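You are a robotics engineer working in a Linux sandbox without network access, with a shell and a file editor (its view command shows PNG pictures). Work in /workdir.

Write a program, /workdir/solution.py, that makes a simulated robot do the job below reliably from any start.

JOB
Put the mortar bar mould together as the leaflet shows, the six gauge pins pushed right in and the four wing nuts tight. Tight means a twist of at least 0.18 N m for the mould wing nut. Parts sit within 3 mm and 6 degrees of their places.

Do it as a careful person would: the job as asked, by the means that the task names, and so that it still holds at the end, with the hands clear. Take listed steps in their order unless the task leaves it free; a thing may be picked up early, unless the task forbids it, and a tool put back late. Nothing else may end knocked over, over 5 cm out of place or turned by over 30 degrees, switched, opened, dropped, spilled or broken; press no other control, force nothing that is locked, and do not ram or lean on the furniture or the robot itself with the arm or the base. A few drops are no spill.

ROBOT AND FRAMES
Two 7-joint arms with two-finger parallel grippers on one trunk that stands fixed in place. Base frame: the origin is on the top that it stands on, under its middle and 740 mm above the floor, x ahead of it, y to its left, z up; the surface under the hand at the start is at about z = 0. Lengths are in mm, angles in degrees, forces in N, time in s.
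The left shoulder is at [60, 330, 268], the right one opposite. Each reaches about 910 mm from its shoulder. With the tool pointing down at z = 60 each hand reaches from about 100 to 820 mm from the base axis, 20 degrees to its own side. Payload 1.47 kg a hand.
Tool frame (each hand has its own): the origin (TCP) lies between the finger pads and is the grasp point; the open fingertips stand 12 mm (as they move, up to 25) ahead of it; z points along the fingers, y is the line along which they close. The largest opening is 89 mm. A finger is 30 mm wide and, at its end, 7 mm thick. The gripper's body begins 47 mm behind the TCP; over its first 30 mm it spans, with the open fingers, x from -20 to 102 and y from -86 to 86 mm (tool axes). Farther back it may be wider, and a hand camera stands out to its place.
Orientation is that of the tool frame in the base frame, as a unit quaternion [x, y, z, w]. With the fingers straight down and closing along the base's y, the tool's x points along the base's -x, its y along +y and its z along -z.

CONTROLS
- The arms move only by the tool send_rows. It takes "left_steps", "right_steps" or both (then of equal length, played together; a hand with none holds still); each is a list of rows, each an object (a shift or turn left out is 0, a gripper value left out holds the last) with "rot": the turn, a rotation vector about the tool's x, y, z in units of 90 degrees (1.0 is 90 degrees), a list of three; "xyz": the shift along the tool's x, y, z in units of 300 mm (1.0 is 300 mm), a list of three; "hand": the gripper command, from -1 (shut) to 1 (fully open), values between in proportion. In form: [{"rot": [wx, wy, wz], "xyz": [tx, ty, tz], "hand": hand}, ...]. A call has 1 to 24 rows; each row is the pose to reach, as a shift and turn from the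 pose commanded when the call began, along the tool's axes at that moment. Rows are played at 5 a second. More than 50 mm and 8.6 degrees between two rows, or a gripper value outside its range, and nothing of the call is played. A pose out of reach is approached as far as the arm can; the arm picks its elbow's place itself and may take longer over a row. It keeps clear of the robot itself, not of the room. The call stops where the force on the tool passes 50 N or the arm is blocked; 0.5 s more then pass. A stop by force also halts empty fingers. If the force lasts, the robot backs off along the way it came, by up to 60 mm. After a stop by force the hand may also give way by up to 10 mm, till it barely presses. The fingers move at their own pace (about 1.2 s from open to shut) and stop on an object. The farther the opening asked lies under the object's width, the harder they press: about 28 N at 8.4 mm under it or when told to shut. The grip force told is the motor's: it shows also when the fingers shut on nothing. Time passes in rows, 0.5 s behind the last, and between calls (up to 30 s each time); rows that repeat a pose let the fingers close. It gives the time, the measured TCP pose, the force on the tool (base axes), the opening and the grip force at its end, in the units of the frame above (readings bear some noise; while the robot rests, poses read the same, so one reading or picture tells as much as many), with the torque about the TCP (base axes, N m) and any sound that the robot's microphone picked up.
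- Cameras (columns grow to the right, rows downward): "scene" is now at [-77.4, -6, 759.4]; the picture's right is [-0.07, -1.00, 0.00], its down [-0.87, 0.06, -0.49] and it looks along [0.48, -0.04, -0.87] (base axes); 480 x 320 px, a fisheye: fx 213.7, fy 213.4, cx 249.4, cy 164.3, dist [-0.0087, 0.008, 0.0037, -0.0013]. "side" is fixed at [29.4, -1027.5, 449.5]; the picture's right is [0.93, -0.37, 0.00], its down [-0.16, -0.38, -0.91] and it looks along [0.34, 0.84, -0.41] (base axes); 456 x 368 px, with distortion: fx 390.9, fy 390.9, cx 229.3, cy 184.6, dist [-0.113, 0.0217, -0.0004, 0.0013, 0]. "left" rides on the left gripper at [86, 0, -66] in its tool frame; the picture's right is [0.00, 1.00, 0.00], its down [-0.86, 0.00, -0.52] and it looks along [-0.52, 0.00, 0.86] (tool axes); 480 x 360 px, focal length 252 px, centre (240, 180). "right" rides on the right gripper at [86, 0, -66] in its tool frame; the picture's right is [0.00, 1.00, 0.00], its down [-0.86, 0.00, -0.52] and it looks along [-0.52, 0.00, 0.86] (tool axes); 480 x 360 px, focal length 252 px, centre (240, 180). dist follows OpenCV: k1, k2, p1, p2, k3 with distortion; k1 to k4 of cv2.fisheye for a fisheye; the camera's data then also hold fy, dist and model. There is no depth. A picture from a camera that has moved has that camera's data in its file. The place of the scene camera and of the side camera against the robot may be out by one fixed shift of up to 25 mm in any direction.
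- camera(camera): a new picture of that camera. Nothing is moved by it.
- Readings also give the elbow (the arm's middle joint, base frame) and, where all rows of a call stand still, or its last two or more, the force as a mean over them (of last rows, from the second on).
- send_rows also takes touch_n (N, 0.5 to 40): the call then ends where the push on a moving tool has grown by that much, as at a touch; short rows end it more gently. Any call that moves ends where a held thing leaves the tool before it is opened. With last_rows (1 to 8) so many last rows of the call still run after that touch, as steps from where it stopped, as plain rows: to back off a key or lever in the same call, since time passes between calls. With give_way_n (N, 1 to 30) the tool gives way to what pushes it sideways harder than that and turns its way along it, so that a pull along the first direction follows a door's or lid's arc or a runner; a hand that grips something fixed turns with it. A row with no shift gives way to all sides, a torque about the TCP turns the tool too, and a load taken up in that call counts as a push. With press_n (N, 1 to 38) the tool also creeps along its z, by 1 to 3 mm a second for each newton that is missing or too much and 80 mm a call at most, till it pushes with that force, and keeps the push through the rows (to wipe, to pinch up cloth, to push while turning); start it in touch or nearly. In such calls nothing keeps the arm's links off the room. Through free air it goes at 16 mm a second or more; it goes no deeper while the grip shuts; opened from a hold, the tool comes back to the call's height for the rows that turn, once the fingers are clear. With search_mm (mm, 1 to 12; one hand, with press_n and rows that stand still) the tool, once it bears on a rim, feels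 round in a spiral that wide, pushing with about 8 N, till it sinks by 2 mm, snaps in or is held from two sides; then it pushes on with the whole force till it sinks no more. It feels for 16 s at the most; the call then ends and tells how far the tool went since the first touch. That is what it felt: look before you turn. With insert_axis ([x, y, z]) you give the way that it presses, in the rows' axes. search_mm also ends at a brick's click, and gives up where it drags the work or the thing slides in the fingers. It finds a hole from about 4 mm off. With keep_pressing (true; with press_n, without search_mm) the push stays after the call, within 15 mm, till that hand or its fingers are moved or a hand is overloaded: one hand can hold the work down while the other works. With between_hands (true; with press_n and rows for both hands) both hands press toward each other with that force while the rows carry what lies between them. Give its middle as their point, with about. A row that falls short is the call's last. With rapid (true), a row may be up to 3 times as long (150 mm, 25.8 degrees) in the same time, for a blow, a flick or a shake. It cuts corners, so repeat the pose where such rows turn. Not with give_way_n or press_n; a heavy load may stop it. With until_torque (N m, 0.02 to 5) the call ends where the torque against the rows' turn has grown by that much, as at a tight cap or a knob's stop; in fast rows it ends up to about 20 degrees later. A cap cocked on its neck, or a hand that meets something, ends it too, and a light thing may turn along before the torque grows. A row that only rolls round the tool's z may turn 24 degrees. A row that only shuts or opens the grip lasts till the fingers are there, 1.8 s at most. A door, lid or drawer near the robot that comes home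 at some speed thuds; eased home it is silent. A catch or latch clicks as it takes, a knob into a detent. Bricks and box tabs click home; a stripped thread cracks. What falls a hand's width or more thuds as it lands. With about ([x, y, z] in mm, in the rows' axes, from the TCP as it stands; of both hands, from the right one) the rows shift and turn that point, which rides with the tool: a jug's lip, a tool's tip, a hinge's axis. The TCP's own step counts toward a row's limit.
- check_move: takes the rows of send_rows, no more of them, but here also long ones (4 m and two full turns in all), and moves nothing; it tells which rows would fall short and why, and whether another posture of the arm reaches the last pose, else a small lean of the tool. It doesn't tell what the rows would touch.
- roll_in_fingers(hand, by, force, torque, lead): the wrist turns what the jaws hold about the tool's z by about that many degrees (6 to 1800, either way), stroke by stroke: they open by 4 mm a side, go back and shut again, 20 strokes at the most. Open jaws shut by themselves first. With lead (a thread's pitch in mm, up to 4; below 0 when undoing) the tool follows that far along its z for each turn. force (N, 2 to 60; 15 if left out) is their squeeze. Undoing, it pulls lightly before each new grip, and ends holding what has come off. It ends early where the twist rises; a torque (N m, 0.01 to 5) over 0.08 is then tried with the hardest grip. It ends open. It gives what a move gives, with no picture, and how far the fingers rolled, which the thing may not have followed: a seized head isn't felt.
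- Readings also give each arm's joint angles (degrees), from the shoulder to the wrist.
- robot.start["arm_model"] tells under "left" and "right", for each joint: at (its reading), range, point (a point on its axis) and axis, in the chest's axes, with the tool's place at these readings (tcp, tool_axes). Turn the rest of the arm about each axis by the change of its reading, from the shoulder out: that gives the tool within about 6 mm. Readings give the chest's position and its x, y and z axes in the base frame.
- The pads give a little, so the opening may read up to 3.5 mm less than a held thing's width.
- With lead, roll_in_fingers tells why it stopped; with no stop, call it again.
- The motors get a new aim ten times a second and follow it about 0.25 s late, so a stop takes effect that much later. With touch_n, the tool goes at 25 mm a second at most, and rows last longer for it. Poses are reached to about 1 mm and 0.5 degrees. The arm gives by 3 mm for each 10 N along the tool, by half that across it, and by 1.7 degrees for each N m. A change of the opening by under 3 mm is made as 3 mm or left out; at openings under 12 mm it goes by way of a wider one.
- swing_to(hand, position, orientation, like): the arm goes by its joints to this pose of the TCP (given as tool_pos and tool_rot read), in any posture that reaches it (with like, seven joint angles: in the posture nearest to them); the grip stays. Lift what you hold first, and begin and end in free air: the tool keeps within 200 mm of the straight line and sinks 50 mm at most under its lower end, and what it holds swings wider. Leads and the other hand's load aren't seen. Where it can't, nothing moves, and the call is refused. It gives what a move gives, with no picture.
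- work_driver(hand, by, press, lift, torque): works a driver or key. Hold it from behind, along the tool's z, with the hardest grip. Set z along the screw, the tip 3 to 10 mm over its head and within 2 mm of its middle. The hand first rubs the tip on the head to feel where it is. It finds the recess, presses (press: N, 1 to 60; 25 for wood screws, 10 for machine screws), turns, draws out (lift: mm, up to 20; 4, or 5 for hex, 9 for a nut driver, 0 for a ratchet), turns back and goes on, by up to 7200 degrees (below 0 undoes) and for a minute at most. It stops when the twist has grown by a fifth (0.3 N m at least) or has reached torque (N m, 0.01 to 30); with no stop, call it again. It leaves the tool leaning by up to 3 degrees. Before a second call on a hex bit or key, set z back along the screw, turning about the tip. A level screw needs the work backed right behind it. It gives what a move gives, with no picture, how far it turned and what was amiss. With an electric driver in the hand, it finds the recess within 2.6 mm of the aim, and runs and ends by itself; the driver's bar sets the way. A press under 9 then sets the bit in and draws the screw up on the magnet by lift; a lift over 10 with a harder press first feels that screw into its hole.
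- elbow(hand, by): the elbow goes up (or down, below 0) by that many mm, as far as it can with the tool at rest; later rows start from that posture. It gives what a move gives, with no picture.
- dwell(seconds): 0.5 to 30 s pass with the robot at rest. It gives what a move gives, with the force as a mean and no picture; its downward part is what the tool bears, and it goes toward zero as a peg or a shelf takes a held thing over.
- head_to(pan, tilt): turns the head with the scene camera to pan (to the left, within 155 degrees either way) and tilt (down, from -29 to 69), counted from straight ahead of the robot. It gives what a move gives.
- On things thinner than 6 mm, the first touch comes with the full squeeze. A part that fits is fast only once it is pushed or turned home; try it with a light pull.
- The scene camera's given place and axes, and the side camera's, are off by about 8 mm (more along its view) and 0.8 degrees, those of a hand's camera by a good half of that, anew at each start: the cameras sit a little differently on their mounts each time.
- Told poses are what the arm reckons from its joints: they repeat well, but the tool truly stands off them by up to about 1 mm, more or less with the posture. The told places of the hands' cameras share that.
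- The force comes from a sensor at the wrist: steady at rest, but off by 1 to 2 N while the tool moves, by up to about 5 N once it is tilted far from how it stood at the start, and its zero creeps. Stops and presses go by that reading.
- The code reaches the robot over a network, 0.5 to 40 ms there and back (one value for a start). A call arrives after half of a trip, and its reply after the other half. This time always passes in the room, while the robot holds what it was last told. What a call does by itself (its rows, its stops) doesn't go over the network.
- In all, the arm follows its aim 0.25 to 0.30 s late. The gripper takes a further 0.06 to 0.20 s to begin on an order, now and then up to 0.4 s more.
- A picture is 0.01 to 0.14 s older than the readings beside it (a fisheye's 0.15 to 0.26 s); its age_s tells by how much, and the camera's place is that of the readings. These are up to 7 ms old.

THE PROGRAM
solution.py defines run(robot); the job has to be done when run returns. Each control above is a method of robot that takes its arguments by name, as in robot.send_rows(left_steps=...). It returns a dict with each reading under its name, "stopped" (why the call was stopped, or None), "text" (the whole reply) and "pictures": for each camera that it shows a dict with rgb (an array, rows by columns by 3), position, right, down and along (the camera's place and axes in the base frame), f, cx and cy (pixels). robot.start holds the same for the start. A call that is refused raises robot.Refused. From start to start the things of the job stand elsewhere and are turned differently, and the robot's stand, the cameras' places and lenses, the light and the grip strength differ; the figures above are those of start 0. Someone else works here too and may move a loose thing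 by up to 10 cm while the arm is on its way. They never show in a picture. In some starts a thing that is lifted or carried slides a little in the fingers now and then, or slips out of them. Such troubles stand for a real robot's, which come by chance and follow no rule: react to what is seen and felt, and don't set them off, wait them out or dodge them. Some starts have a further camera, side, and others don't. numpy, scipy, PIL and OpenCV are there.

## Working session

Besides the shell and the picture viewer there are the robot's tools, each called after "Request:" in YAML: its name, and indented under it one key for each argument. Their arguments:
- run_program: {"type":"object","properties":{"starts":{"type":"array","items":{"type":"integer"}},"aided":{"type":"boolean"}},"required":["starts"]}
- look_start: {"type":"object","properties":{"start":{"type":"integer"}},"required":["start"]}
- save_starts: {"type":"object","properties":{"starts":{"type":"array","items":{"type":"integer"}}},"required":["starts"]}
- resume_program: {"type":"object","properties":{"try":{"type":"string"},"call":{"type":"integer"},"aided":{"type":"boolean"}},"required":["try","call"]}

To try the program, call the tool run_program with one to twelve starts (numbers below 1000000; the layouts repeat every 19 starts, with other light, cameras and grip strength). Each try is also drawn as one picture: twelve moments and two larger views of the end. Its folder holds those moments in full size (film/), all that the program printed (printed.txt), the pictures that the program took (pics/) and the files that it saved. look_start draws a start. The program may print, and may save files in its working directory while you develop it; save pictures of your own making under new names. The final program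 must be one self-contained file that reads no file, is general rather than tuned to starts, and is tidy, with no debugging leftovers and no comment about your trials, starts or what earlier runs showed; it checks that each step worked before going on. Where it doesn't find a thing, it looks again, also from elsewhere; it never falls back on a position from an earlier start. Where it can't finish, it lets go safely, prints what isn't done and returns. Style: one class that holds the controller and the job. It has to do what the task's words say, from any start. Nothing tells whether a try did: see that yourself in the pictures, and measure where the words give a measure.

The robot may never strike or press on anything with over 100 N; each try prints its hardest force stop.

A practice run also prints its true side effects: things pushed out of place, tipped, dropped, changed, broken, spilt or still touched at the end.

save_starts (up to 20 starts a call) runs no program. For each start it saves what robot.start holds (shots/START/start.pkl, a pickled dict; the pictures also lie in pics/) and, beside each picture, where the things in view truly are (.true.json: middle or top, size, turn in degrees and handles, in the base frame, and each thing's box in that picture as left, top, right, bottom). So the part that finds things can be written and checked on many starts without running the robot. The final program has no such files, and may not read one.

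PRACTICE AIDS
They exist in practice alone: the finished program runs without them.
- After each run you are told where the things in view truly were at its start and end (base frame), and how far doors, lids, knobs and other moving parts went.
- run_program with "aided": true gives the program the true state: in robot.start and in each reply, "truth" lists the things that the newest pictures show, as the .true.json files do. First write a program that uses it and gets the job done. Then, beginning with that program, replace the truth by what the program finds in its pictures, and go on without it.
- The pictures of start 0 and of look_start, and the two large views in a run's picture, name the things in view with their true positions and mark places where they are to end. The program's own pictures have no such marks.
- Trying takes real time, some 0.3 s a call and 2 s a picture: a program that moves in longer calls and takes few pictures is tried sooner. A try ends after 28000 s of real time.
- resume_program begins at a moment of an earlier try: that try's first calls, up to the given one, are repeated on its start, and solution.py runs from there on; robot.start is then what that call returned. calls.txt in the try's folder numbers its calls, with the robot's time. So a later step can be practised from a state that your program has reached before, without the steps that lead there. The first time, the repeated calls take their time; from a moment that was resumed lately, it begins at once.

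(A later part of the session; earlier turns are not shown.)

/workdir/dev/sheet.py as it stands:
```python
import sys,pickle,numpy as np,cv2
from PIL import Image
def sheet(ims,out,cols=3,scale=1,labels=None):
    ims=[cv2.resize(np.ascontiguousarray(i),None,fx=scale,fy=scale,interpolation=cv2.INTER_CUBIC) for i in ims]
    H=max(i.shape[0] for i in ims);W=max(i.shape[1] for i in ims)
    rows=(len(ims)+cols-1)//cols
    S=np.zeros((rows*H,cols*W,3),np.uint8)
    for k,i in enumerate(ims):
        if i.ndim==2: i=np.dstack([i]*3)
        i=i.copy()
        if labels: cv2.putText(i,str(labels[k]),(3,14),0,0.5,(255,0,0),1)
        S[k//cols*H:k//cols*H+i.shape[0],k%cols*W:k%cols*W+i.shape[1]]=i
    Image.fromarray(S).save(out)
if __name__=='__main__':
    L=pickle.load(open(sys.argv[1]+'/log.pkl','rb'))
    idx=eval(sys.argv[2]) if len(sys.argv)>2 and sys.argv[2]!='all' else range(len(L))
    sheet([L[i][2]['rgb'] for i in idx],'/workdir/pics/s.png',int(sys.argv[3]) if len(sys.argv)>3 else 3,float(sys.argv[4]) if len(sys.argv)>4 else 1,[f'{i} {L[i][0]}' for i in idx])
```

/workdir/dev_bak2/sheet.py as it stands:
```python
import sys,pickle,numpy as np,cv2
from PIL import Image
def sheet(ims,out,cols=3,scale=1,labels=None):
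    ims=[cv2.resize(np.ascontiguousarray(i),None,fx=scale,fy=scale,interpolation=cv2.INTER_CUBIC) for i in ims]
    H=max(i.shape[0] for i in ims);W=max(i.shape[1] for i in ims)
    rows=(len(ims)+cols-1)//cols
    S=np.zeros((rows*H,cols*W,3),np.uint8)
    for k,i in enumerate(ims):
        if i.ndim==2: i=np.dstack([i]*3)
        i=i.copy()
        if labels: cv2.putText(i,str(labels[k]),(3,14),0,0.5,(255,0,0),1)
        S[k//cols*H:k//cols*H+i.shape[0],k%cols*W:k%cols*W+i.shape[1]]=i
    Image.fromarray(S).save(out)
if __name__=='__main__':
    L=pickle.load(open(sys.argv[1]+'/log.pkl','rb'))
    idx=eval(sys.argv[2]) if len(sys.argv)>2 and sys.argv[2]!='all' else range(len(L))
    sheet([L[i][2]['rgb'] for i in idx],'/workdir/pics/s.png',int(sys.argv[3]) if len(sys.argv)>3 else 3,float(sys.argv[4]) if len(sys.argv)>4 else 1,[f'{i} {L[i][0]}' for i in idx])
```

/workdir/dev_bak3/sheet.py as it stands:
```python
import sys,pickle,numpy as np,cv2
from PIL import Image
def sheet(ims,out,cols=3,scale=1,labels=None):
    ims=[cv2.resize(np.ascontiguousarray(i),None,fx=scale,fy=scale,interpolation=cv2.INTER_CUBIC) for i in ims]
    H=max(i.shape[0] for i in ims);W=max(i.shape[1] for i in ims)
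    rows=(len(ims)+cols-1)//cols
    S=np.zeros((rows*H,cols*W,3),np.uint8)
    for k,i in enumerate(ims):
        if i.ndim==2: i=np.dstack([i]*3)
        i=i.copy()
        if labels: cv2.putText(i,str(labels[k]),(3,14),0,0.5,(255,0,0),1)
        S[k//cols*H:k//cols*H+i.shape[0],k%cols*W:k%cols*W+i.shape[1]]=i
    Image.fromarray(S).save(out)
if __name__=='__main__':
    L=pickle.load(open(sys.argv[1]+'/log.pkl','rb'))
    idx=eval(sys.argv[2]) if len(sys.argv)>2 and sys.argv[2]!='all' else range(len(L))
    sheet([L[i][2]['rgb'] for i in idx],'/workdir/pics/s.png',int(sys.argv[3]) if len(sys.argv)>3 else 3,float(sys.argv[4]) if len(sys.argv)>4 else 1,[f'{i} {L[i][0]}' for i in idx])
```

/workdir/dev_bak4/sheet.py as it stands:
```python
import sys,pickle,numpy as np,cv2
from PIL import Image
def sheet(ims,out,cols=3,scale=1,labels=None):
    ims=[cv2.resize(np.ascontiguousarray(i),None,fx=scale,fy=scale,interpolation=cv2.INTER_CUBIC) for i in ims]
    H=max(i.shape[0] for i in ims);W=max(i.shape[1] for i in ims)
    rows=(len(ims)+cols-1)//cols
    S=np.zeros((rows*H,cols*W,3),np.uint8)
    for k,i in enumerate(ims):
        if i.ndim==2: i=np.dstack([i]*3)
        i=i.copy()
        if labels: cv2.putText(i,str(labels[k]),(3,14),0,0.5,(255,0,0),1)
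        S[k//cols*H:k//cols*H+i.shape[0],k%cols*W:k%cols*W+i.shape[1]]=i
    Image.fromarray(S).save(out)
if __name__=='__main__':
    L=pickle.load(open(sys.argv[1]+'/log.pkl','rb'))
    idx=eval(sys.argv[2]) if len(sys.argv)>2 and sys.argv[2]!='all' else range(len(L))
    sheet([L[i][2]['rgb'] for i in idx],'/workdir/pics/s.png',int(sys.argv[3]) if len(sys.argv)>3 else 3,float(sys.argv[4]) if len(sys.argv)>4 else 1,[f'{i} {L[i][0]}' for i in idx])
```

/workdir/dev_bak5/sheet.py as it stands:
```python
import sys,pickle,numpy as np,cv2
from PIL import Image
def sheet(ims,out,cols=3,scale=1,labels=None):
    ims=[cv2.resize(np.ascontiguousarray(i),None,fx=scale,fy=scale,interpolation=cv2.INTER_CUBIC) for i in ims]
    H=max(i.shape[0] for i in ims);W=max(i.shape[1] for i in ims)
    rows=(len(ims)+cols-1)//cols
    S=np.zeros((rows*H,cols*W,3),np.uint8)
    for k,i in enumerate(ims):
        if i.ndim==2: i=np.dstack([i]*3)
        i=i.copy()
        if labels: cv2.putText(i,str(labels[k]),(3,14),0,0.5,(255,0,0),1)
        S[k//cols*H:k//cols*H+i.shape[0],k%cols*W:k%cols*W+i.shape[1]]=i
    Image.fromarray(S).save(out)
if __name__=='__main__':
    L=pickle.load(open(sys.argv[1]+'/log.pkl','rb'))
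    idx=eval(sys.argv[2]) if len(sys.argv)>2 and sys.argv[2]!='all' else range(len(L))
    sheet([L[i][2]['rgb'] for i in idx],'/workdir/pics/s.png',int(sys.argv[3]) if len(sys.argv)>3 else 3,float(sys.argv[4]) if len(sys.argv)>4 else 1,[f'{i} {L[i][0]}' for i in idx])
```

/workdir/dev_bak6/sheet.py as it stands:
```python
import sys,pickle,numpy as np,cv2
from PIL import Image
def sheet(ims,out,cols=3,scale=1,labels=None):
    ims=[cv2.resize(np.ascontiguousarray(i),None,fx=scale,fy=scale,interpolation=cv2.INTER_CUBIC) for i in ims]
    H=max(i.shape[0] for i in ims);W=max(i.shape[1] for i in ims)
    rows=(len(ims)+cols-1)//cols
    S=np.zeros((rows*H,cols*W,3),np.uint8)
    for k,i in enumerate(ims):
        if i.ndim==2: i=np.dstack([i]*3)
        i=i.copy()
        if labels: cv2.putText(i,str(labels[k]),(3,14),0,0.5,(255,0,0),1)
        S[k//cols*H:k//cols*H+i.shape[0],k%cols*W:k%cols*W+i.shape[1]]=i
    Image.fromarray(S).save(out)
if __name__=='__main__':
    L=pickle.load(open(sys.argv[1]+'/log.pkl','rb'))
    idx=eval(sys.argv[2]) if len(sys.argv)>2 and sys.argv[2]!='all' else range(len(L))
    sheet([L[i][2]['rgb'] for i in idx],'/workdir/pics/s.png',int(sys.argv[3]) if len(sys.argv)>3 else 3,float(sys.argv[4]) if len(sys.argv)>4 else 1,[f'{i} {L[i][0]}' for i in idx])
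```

View /workdir/pics/end_a.png

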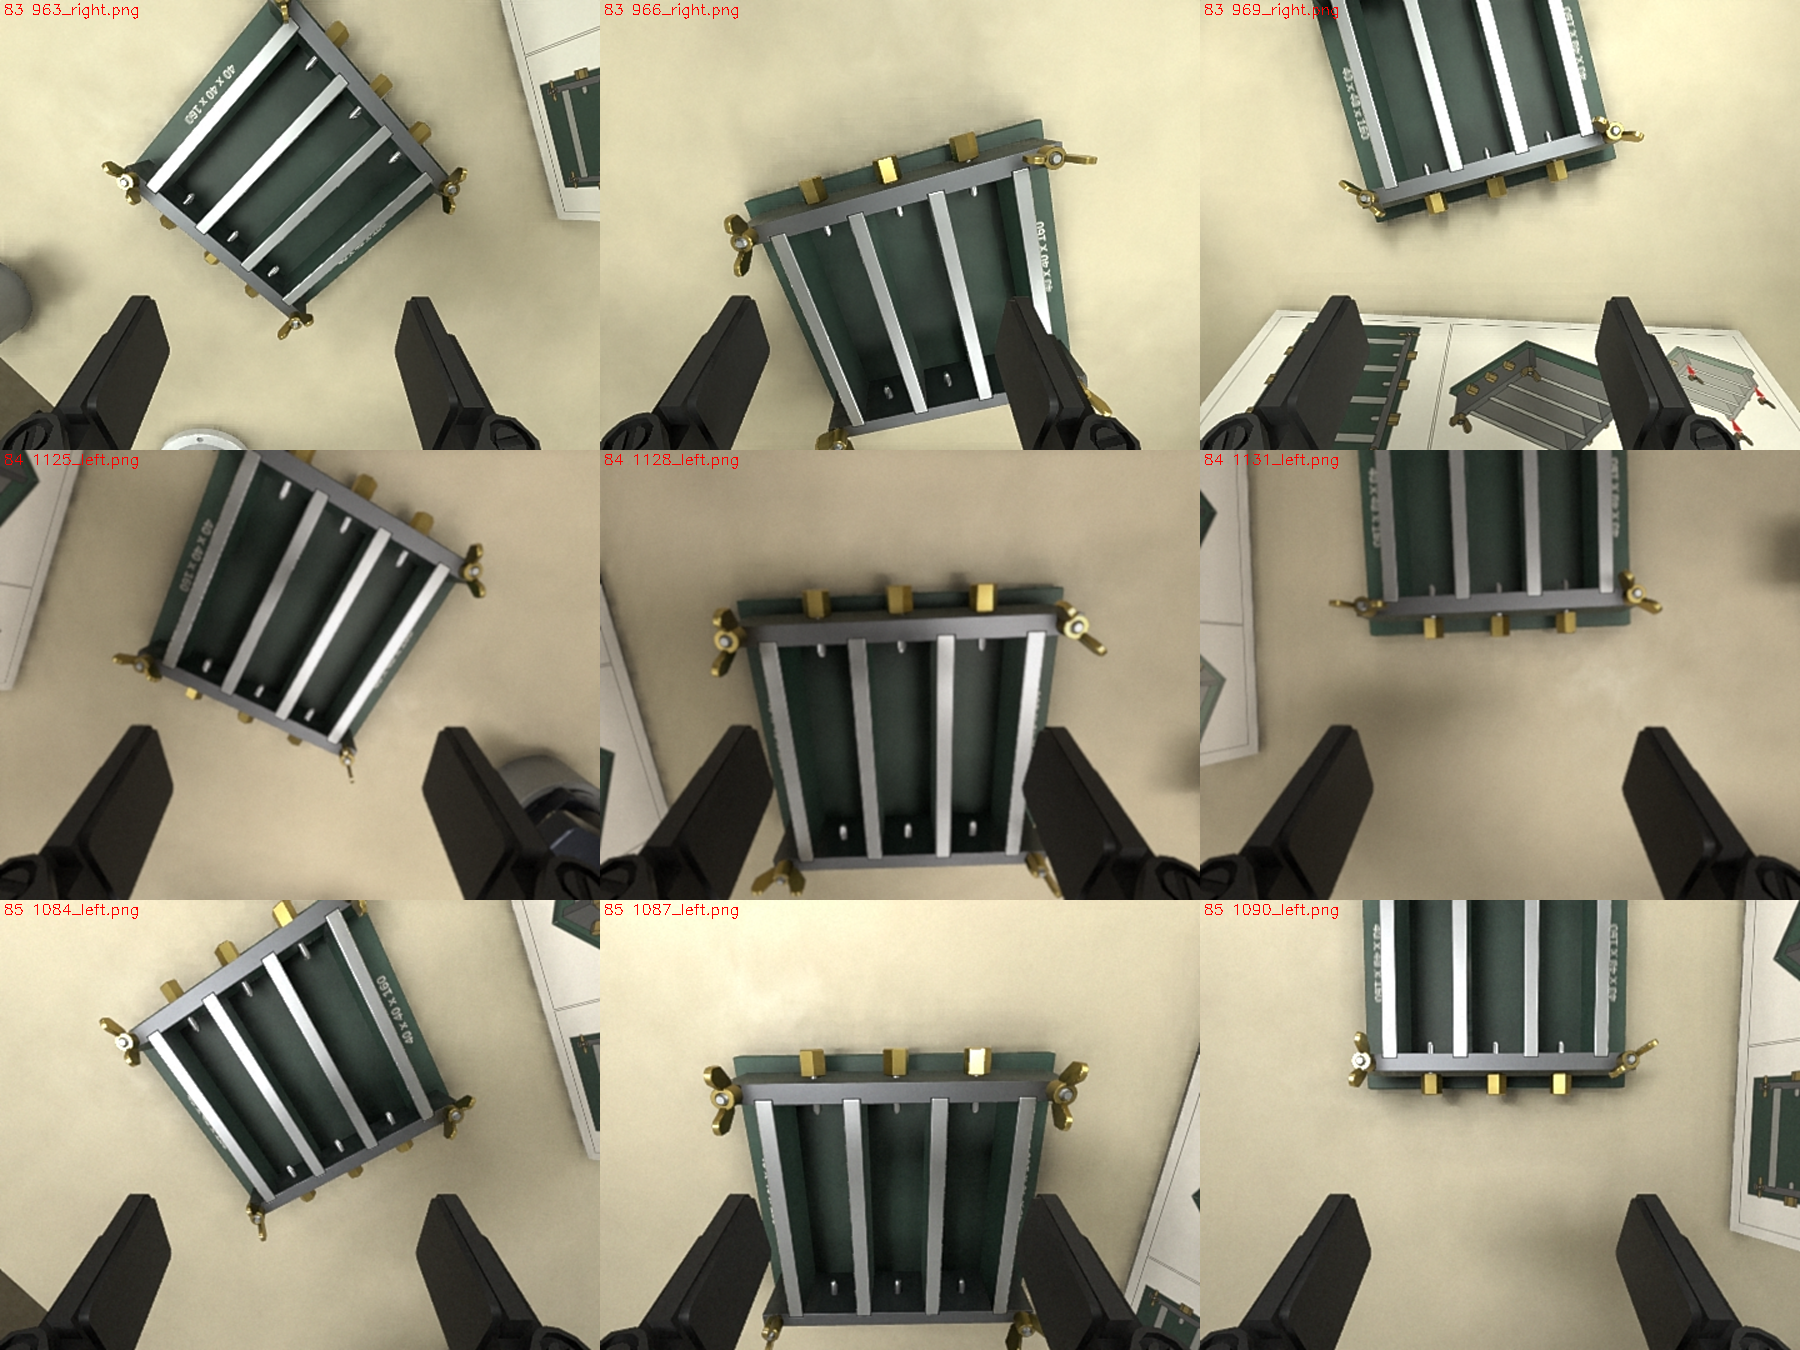

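View /workdir/pics/end_b.png

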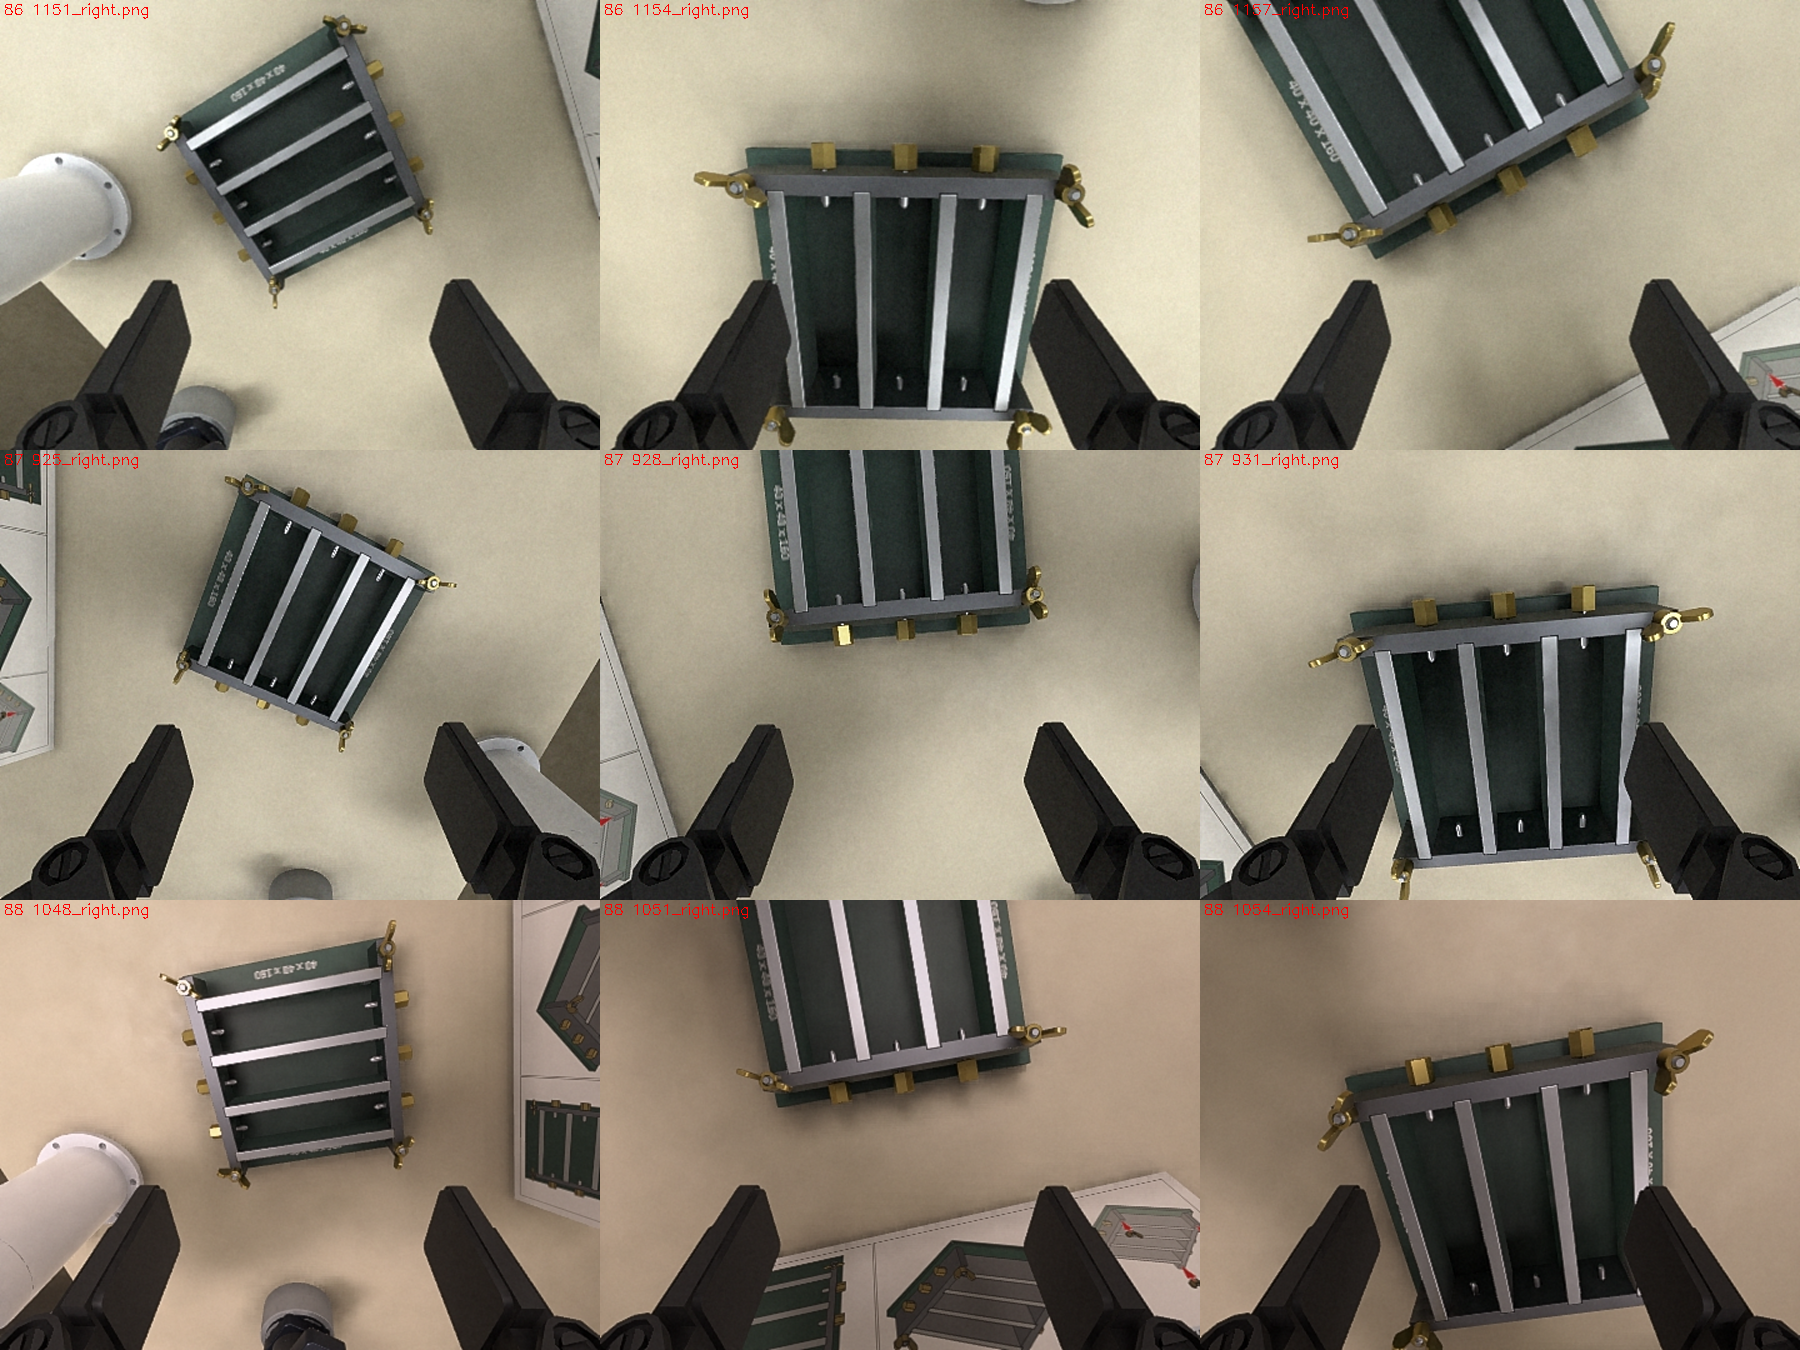

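View /workdir/pics/end_c.png

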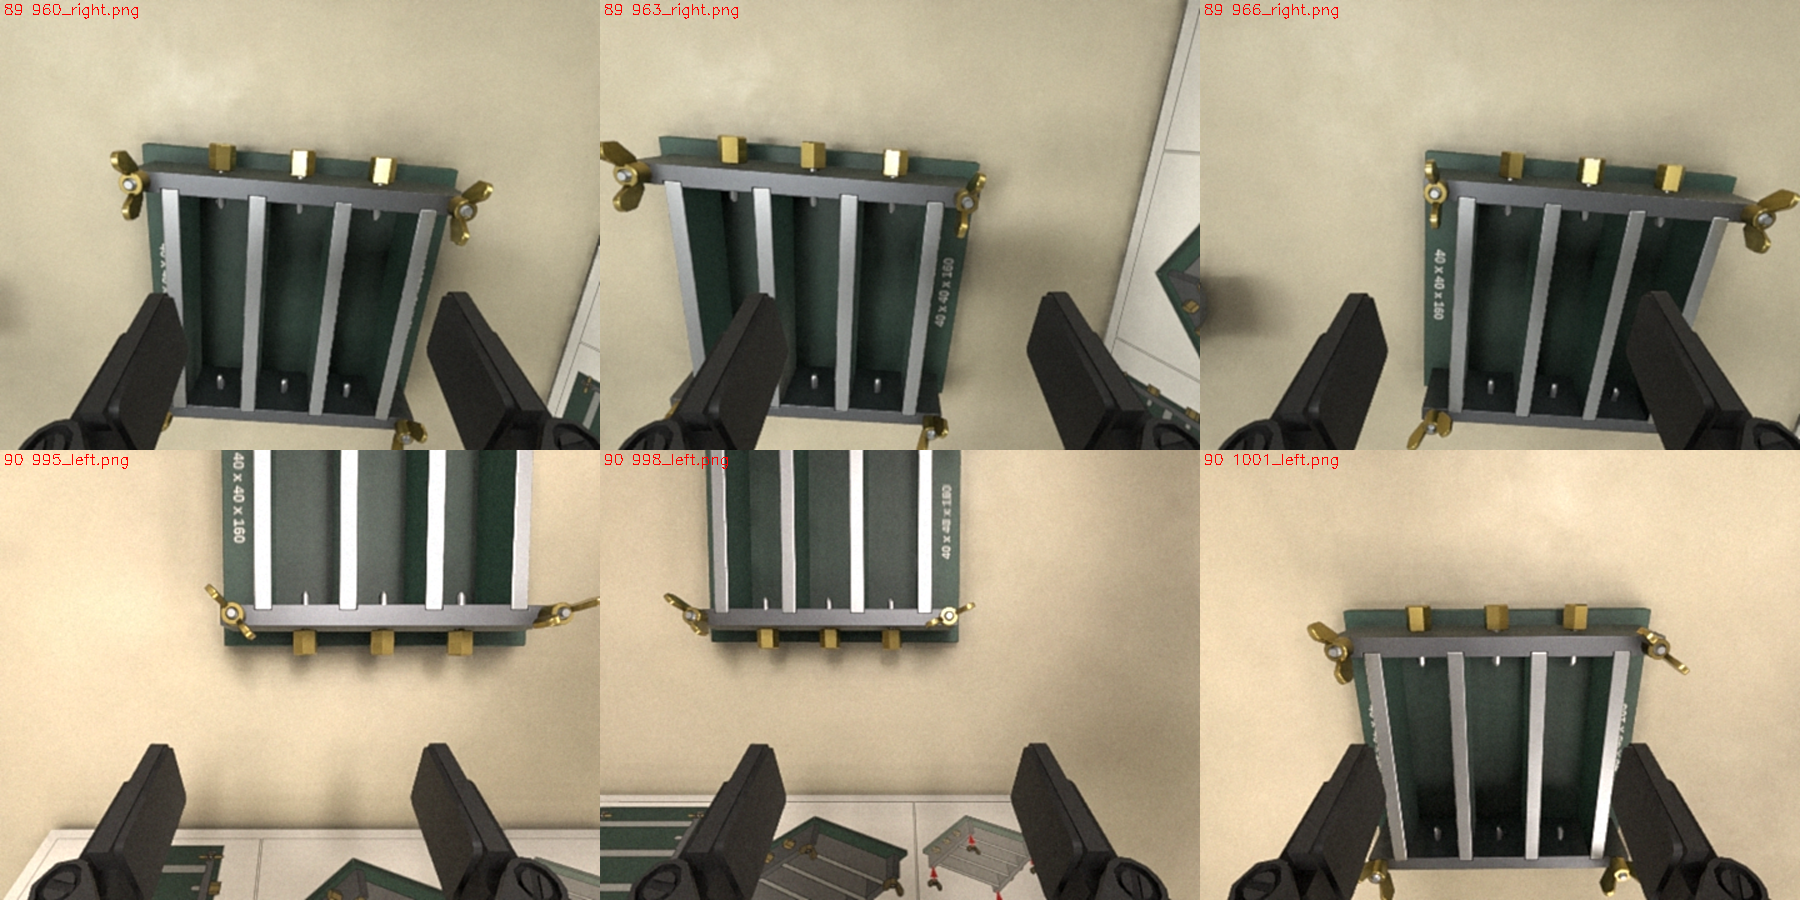

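View /workdir/pics/end_d.png

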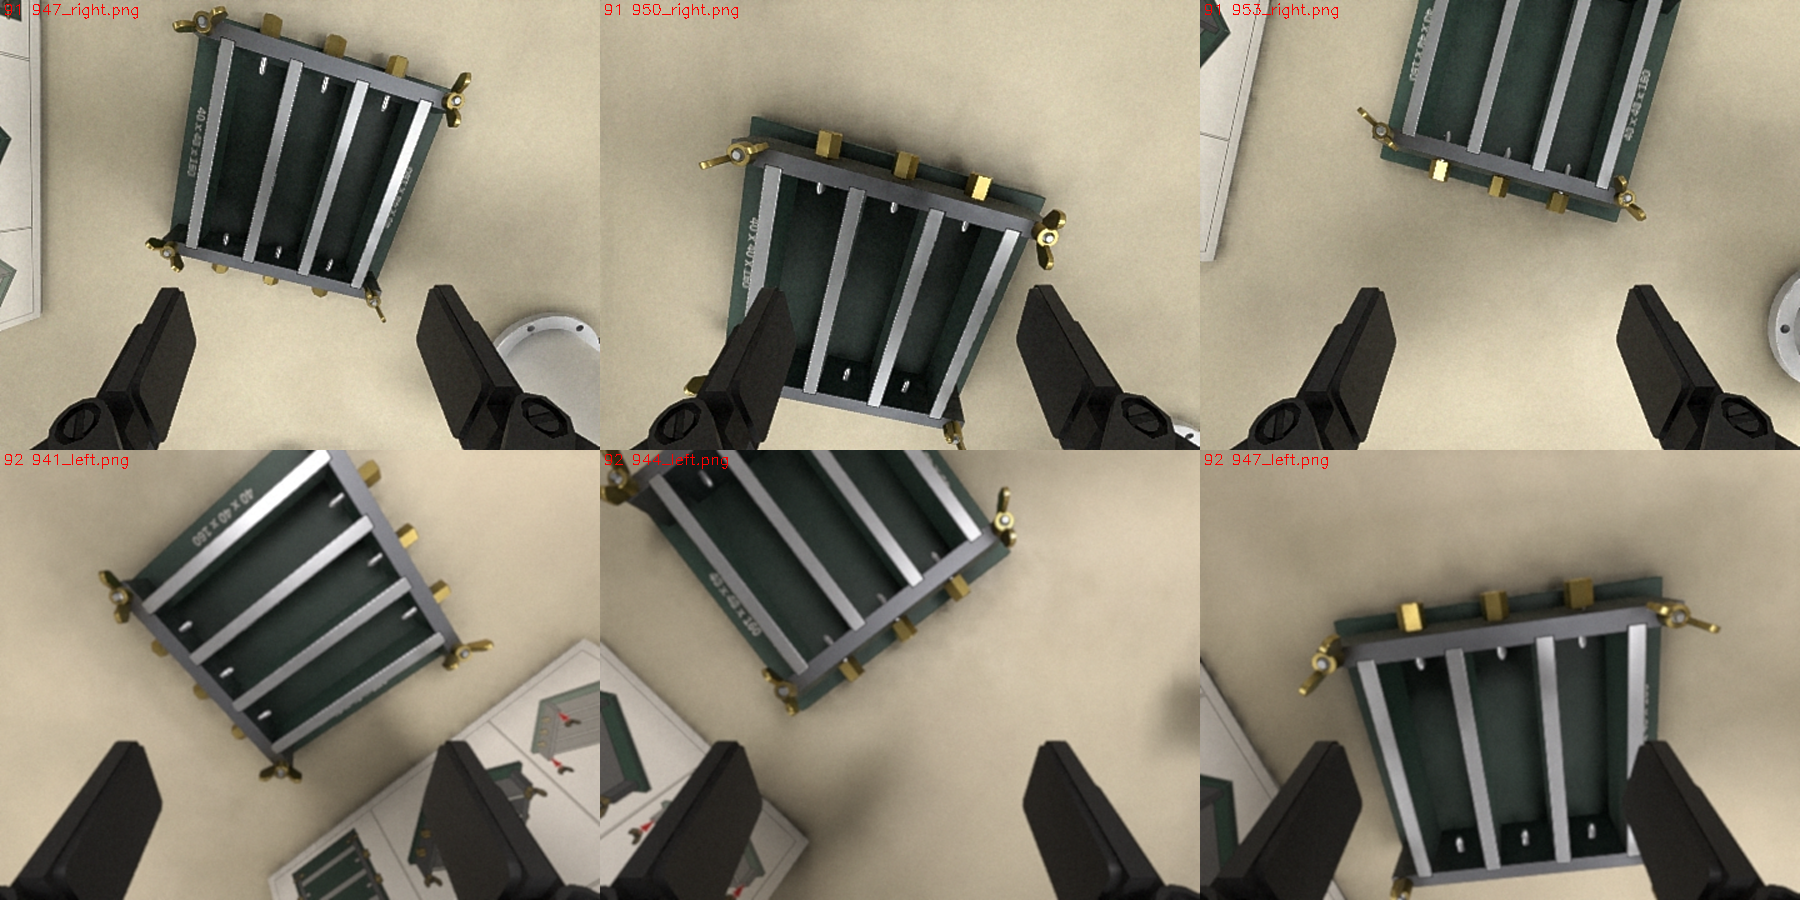

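```bash
cd /workdir; grep -n -i "pin" solution.py | head -120; cat runs/053_start89/pics/960_right.json
```

```text
1:"""Assemble the mortar bar mould: end plates, walls, gauge pins and wing nuts, in the leaflet's order."""
279:    spin = np.eye(3) + np.sin(angle) * arm.cross + (1 - np.cos(angle)) * (arm.cross @ arm.cross)
281:    links[..., :3, :3] = spin
282:    links[..., :3, 3] = arm.points - (spin @ arm.points[..., None])[..., 0]
372:# a plate's grooves face +y.  pin: origin on its axis at the head's shoulder, x to the tip.
379:PIN_HOLES = (-50.0, 0.0, 50.0)
381:COUNT = {'plate': 2, 'wall': 4, 'pin': 6, 'nut': 4}
383:PIN_LYING = shift(z=7)
392:    'pin': [flat(x, y, 180 * (x > 0), BASE_TOP + 20) for x in (-92, 92) for y in PIN_HOLES],
420:    for x, y in itertools.product(PIN_HOLES, (-5.95, 5.95)):
430:def pin_shape():
454:SHAPES = {'base': base_shape(), 'plate': plate_shape(), 'wall': wall_shape(), 'pin': pin_shape(), 'nut': nut_shape()}
458:         'pin': (-16, 24, -8, 8, -7, 7), 'nut': (-18, 18, -6, 6, 0, 21)}
461:PIN_BOXES = [(-16, 0, -8, 8, -7, 7), (0, 24, -3, 3, -3, 3)]
581:    elif kind == 'pin':
918:    return [fit_bar(views, kind, pose @ turn(z=spin), solids, level) for pose, level in trials
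919:            for spin in (0, 180)[:1 + (kind == 'plate')]]
940:    """Whether a pin or nut on the mould has the colour of brass for a good part, where it doesn't glare."""
947:    """How well a pin or nut at pose explains a patch of the brass map, and the shift (px) that would help."""
952:    if kind == 'pin':
963:BRASS_RESTS = [('pin', shift(x=8) @ PIN_LYING, 360, np.eye(4)), ('nut', np.eye(4), 180, np.eye(4))]
968:    """The pin or nut, in one of the ways it may rest on the bench, that best explains a blob."""
1024:    """Pins and nuts on the bench; if one of a kind has fallen, whatever else is of brass may be that one."""
1084:def pin_holds():
1085:    """By the head; a hold that is to push the pin home leaves the shoulder free."""
1087:    holds = [hold(PIN_LYING, (x, 0, 7), yaw, pitch, low_pad(pitch, 5.2, 16), 16, opening, cost + extra)
1089:    return holds + [hold(PIN_LYING, (-8, 0, 7), yaw, pitch, low_pad(pitch, 6, 16), 16, 32, 1 + abs(pitch) / 30, False)
1118:def random_pinch(blob, dice, along):
1148:HOLDS = {'plate': bar_holds(12), 'wall': bar_holds(10), 'pin': pin_holds(), 'nut': nut_holds(),
1150:RESTS = {'plate': np.eye(4), 'wall': np.eye(4), 'pin': PIN_LYING, 'nut': np.eye(4), 'lying nut': NUT_LYING}
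1154:SPINS = {'plate': (0,), 'wall': (0, 180), 'pin': (0,), 'nut': range(0, 360, 15)}
1157:        'pin': (1.5, 0.2, 0.02, 5, 0.7, 0.7), 'nut': (1.5, 0.2, 0.02, 0.7, 1.5, 2)}
1159:PIN_OUT = shift(x=-27)
1179:    if kind == 'pin':
1180:        return [seat @ step @ inv(grip) for step in (shift(20, 0, 72), shift(z=32) @ PIN_OUT, PIN_OUT, np.eye(4))]
1315:        for kind, box in [(kind, BOXES[kind]) for kind in HALF] + [('pin', box) for box in PIN_BOXES]:
1509:        for kind, box in (('pin', (-21, 1, -10, 10, -10, 10)), ('nut', (-21, 21, -21, 21, 0, 30))):
1627:        """Pin the leaflet down with the hand camera: parts may lie close to its foot."""
1642:        fallen = ('pin' if self.vacant('pin') else 'nut') if self.spills else None
1728:        if kind == 'pin':
1751:        """The free seats as (place, spin), and what it costs to bring a part to them."""
1754:            chains = [[approach(kind, self.seat(kind, i) @ turn(z=spin), option.grip) for spin in SPINS[kind]]
1758:            seats += [(i, spin) for spin in SPINS[kind]]
1858:    def plan_pinch(self, blob, solids):
1859:        """A way to pinch a heap where it lies, and nothing else with it."""
1861:        for option in [random_pinch(blob, self.dice, heading(self.base)) for _ in range(600)]:
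1891:        picks = [pick for pick in (self.plan_pinch(blob, solids), self.plan_stroke(blob, solids)) if pick]
1982:        things += [(SHAPES['pin'], start @ PLACES['pin'][i]) for i in self.fitted['pin']]
2105:        if self.spills and not self.vacant('pin'):
2108:    def sight_pin(self, view, i):
2109:        """How far a pin stands out from its seat; endlessly far if it doesn't show there."""
2110:        seat, plate = self.seat('pin', i), self.base @ self.plates[i // 3]
2115:            found = fit(lambda x: [(view, SHAPES['pin'], inv(view.camera) @ pose @ nudge(x), blockers, False)],
2119:        return best.out if best.score > 0.4 and shows_brass(view, 'pin', best.pose) else np.inf
2306:            self.pinch(heap(part.kind, blob), pick.hold)
2327:    def pinch(self, part, option):
2340:        seats = [i for i in self.vacant(kind) for spin in SPINS[kind]
2341:                 if is_at(kind, pose @ turn(z=spin), self.seat(kind, i), 3.5)]
2427:        if load.stance == 'odd' and load.kind == 'pin':
2429:            ways.append(('pin', inv(load.grip) @ shift(z=-8) @ turn(y=40 if load.pitch <= 0 else -40) @ load.grip))
2432:            ways = [(f'{rest} {load.kind}', turn(z=spin)) for rest in ('upended', 'flat') for spin in (0, 180)]
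2492:        i, spin = seats[costs.argmin()]
2493:        above = approach(load.kind, self.seat(load.kind, i) @ turn(z=spin), load.grip)[0]
2503:        put_in = {'pin': self.insert_pin, 'nut': self.start_nut}.get(load.kind, self.lower_bar)
2505:            put_in(self.seat(load.kind, i) @ turn(z=spin))
2573:    def insert_pin(self, seat):
2574:        self.move(approach('pin', seat, self.load.grip)[1], step=15)
2577:            raise RuntimeError('the pin did not go in')
2580:        self.push_pin(seat, grip)
2582:    def push_pin(self, seat, grip):
2583:        """Push a pin home with the edge of the shut fingers, turned as they would be to hold it at grip."""
2734:        elif kind == 'pin' and small:
2765:        holds = [option for option in HOLDS['pin'] if option.final]
2766:        chains = [[approach('pin', self.seat('pin', i), option.grip)] for option in holds]
2767:        rated = {hand: self.rate_holds(hand, holds, chains, self.mould(('pin', i)) + self.clutter()) for hand in HANDS}
2771:            raise RuntimeError('no room to push the pin')
2776:        for pose in approach('pin', self.seat('pin', i), holds[k].grip)[1:3]:
2778:        self.push_pin(self.seat('pin', i), holds[k].grip)
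2793:    def inspect_pins(self, side):
2794:        """Look at the pins of one end plate, from more places if one seems amiss, and push in one that stands out."""
2800:            outs = {i: seen + [self.sight_pin(view, i)] for i, seen in outs.items()}
2807:            self.strike_off('pin', i)
2824:            if kind == 'pin' and {0, 1} - self.inspected:
2825:                return self.inspect_pins, min({0, 1} - self.inspected)
2861:        undone += ['walls and pins not checked'] * (len(self.inspected) < 3)
{"position": [350.5, 128.8, 228.5], "right": [1.0, 0.0, 0.0025], "down": [-0.0007, -0.9462, 0.3235], "along": [0.0024, -0.3235, -0.9462], "f": 251.9, "cx": 240.0, "cy": 180.0, "age_s": 0.035}
```

```bash
cd /workdir/dev; cat > /tmp/m2.py <<'E'
import numpy as np
from PIL import Image
from sheet import sheet
items=[(85,'1087_left',(140,105,340,185)),(89,'960_right',(145,105,345,185)),(87,'931_right',(145,100,345,180)),(87,'928_right',(145,95,345,175)),(88,'1054_right',(140,95,340,185)),(90,'1001_left',(140,105,340,185))]
ims=[];lab=[]
for s,n,b in items:
    ims.append(np.array(Image.open(f'/workdir/runs/053_start{s}/pics/{n}.png').convert('RGB').crop(b)));lab.append(f'{s} {n}')
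sheet(ims,'/workdir/pics/zoom.png',2,4.5,lab)
E
PYTHONPATH=.:$PYTHONPATH python3 /tmp/m2.py
```

```text
(no output)
```

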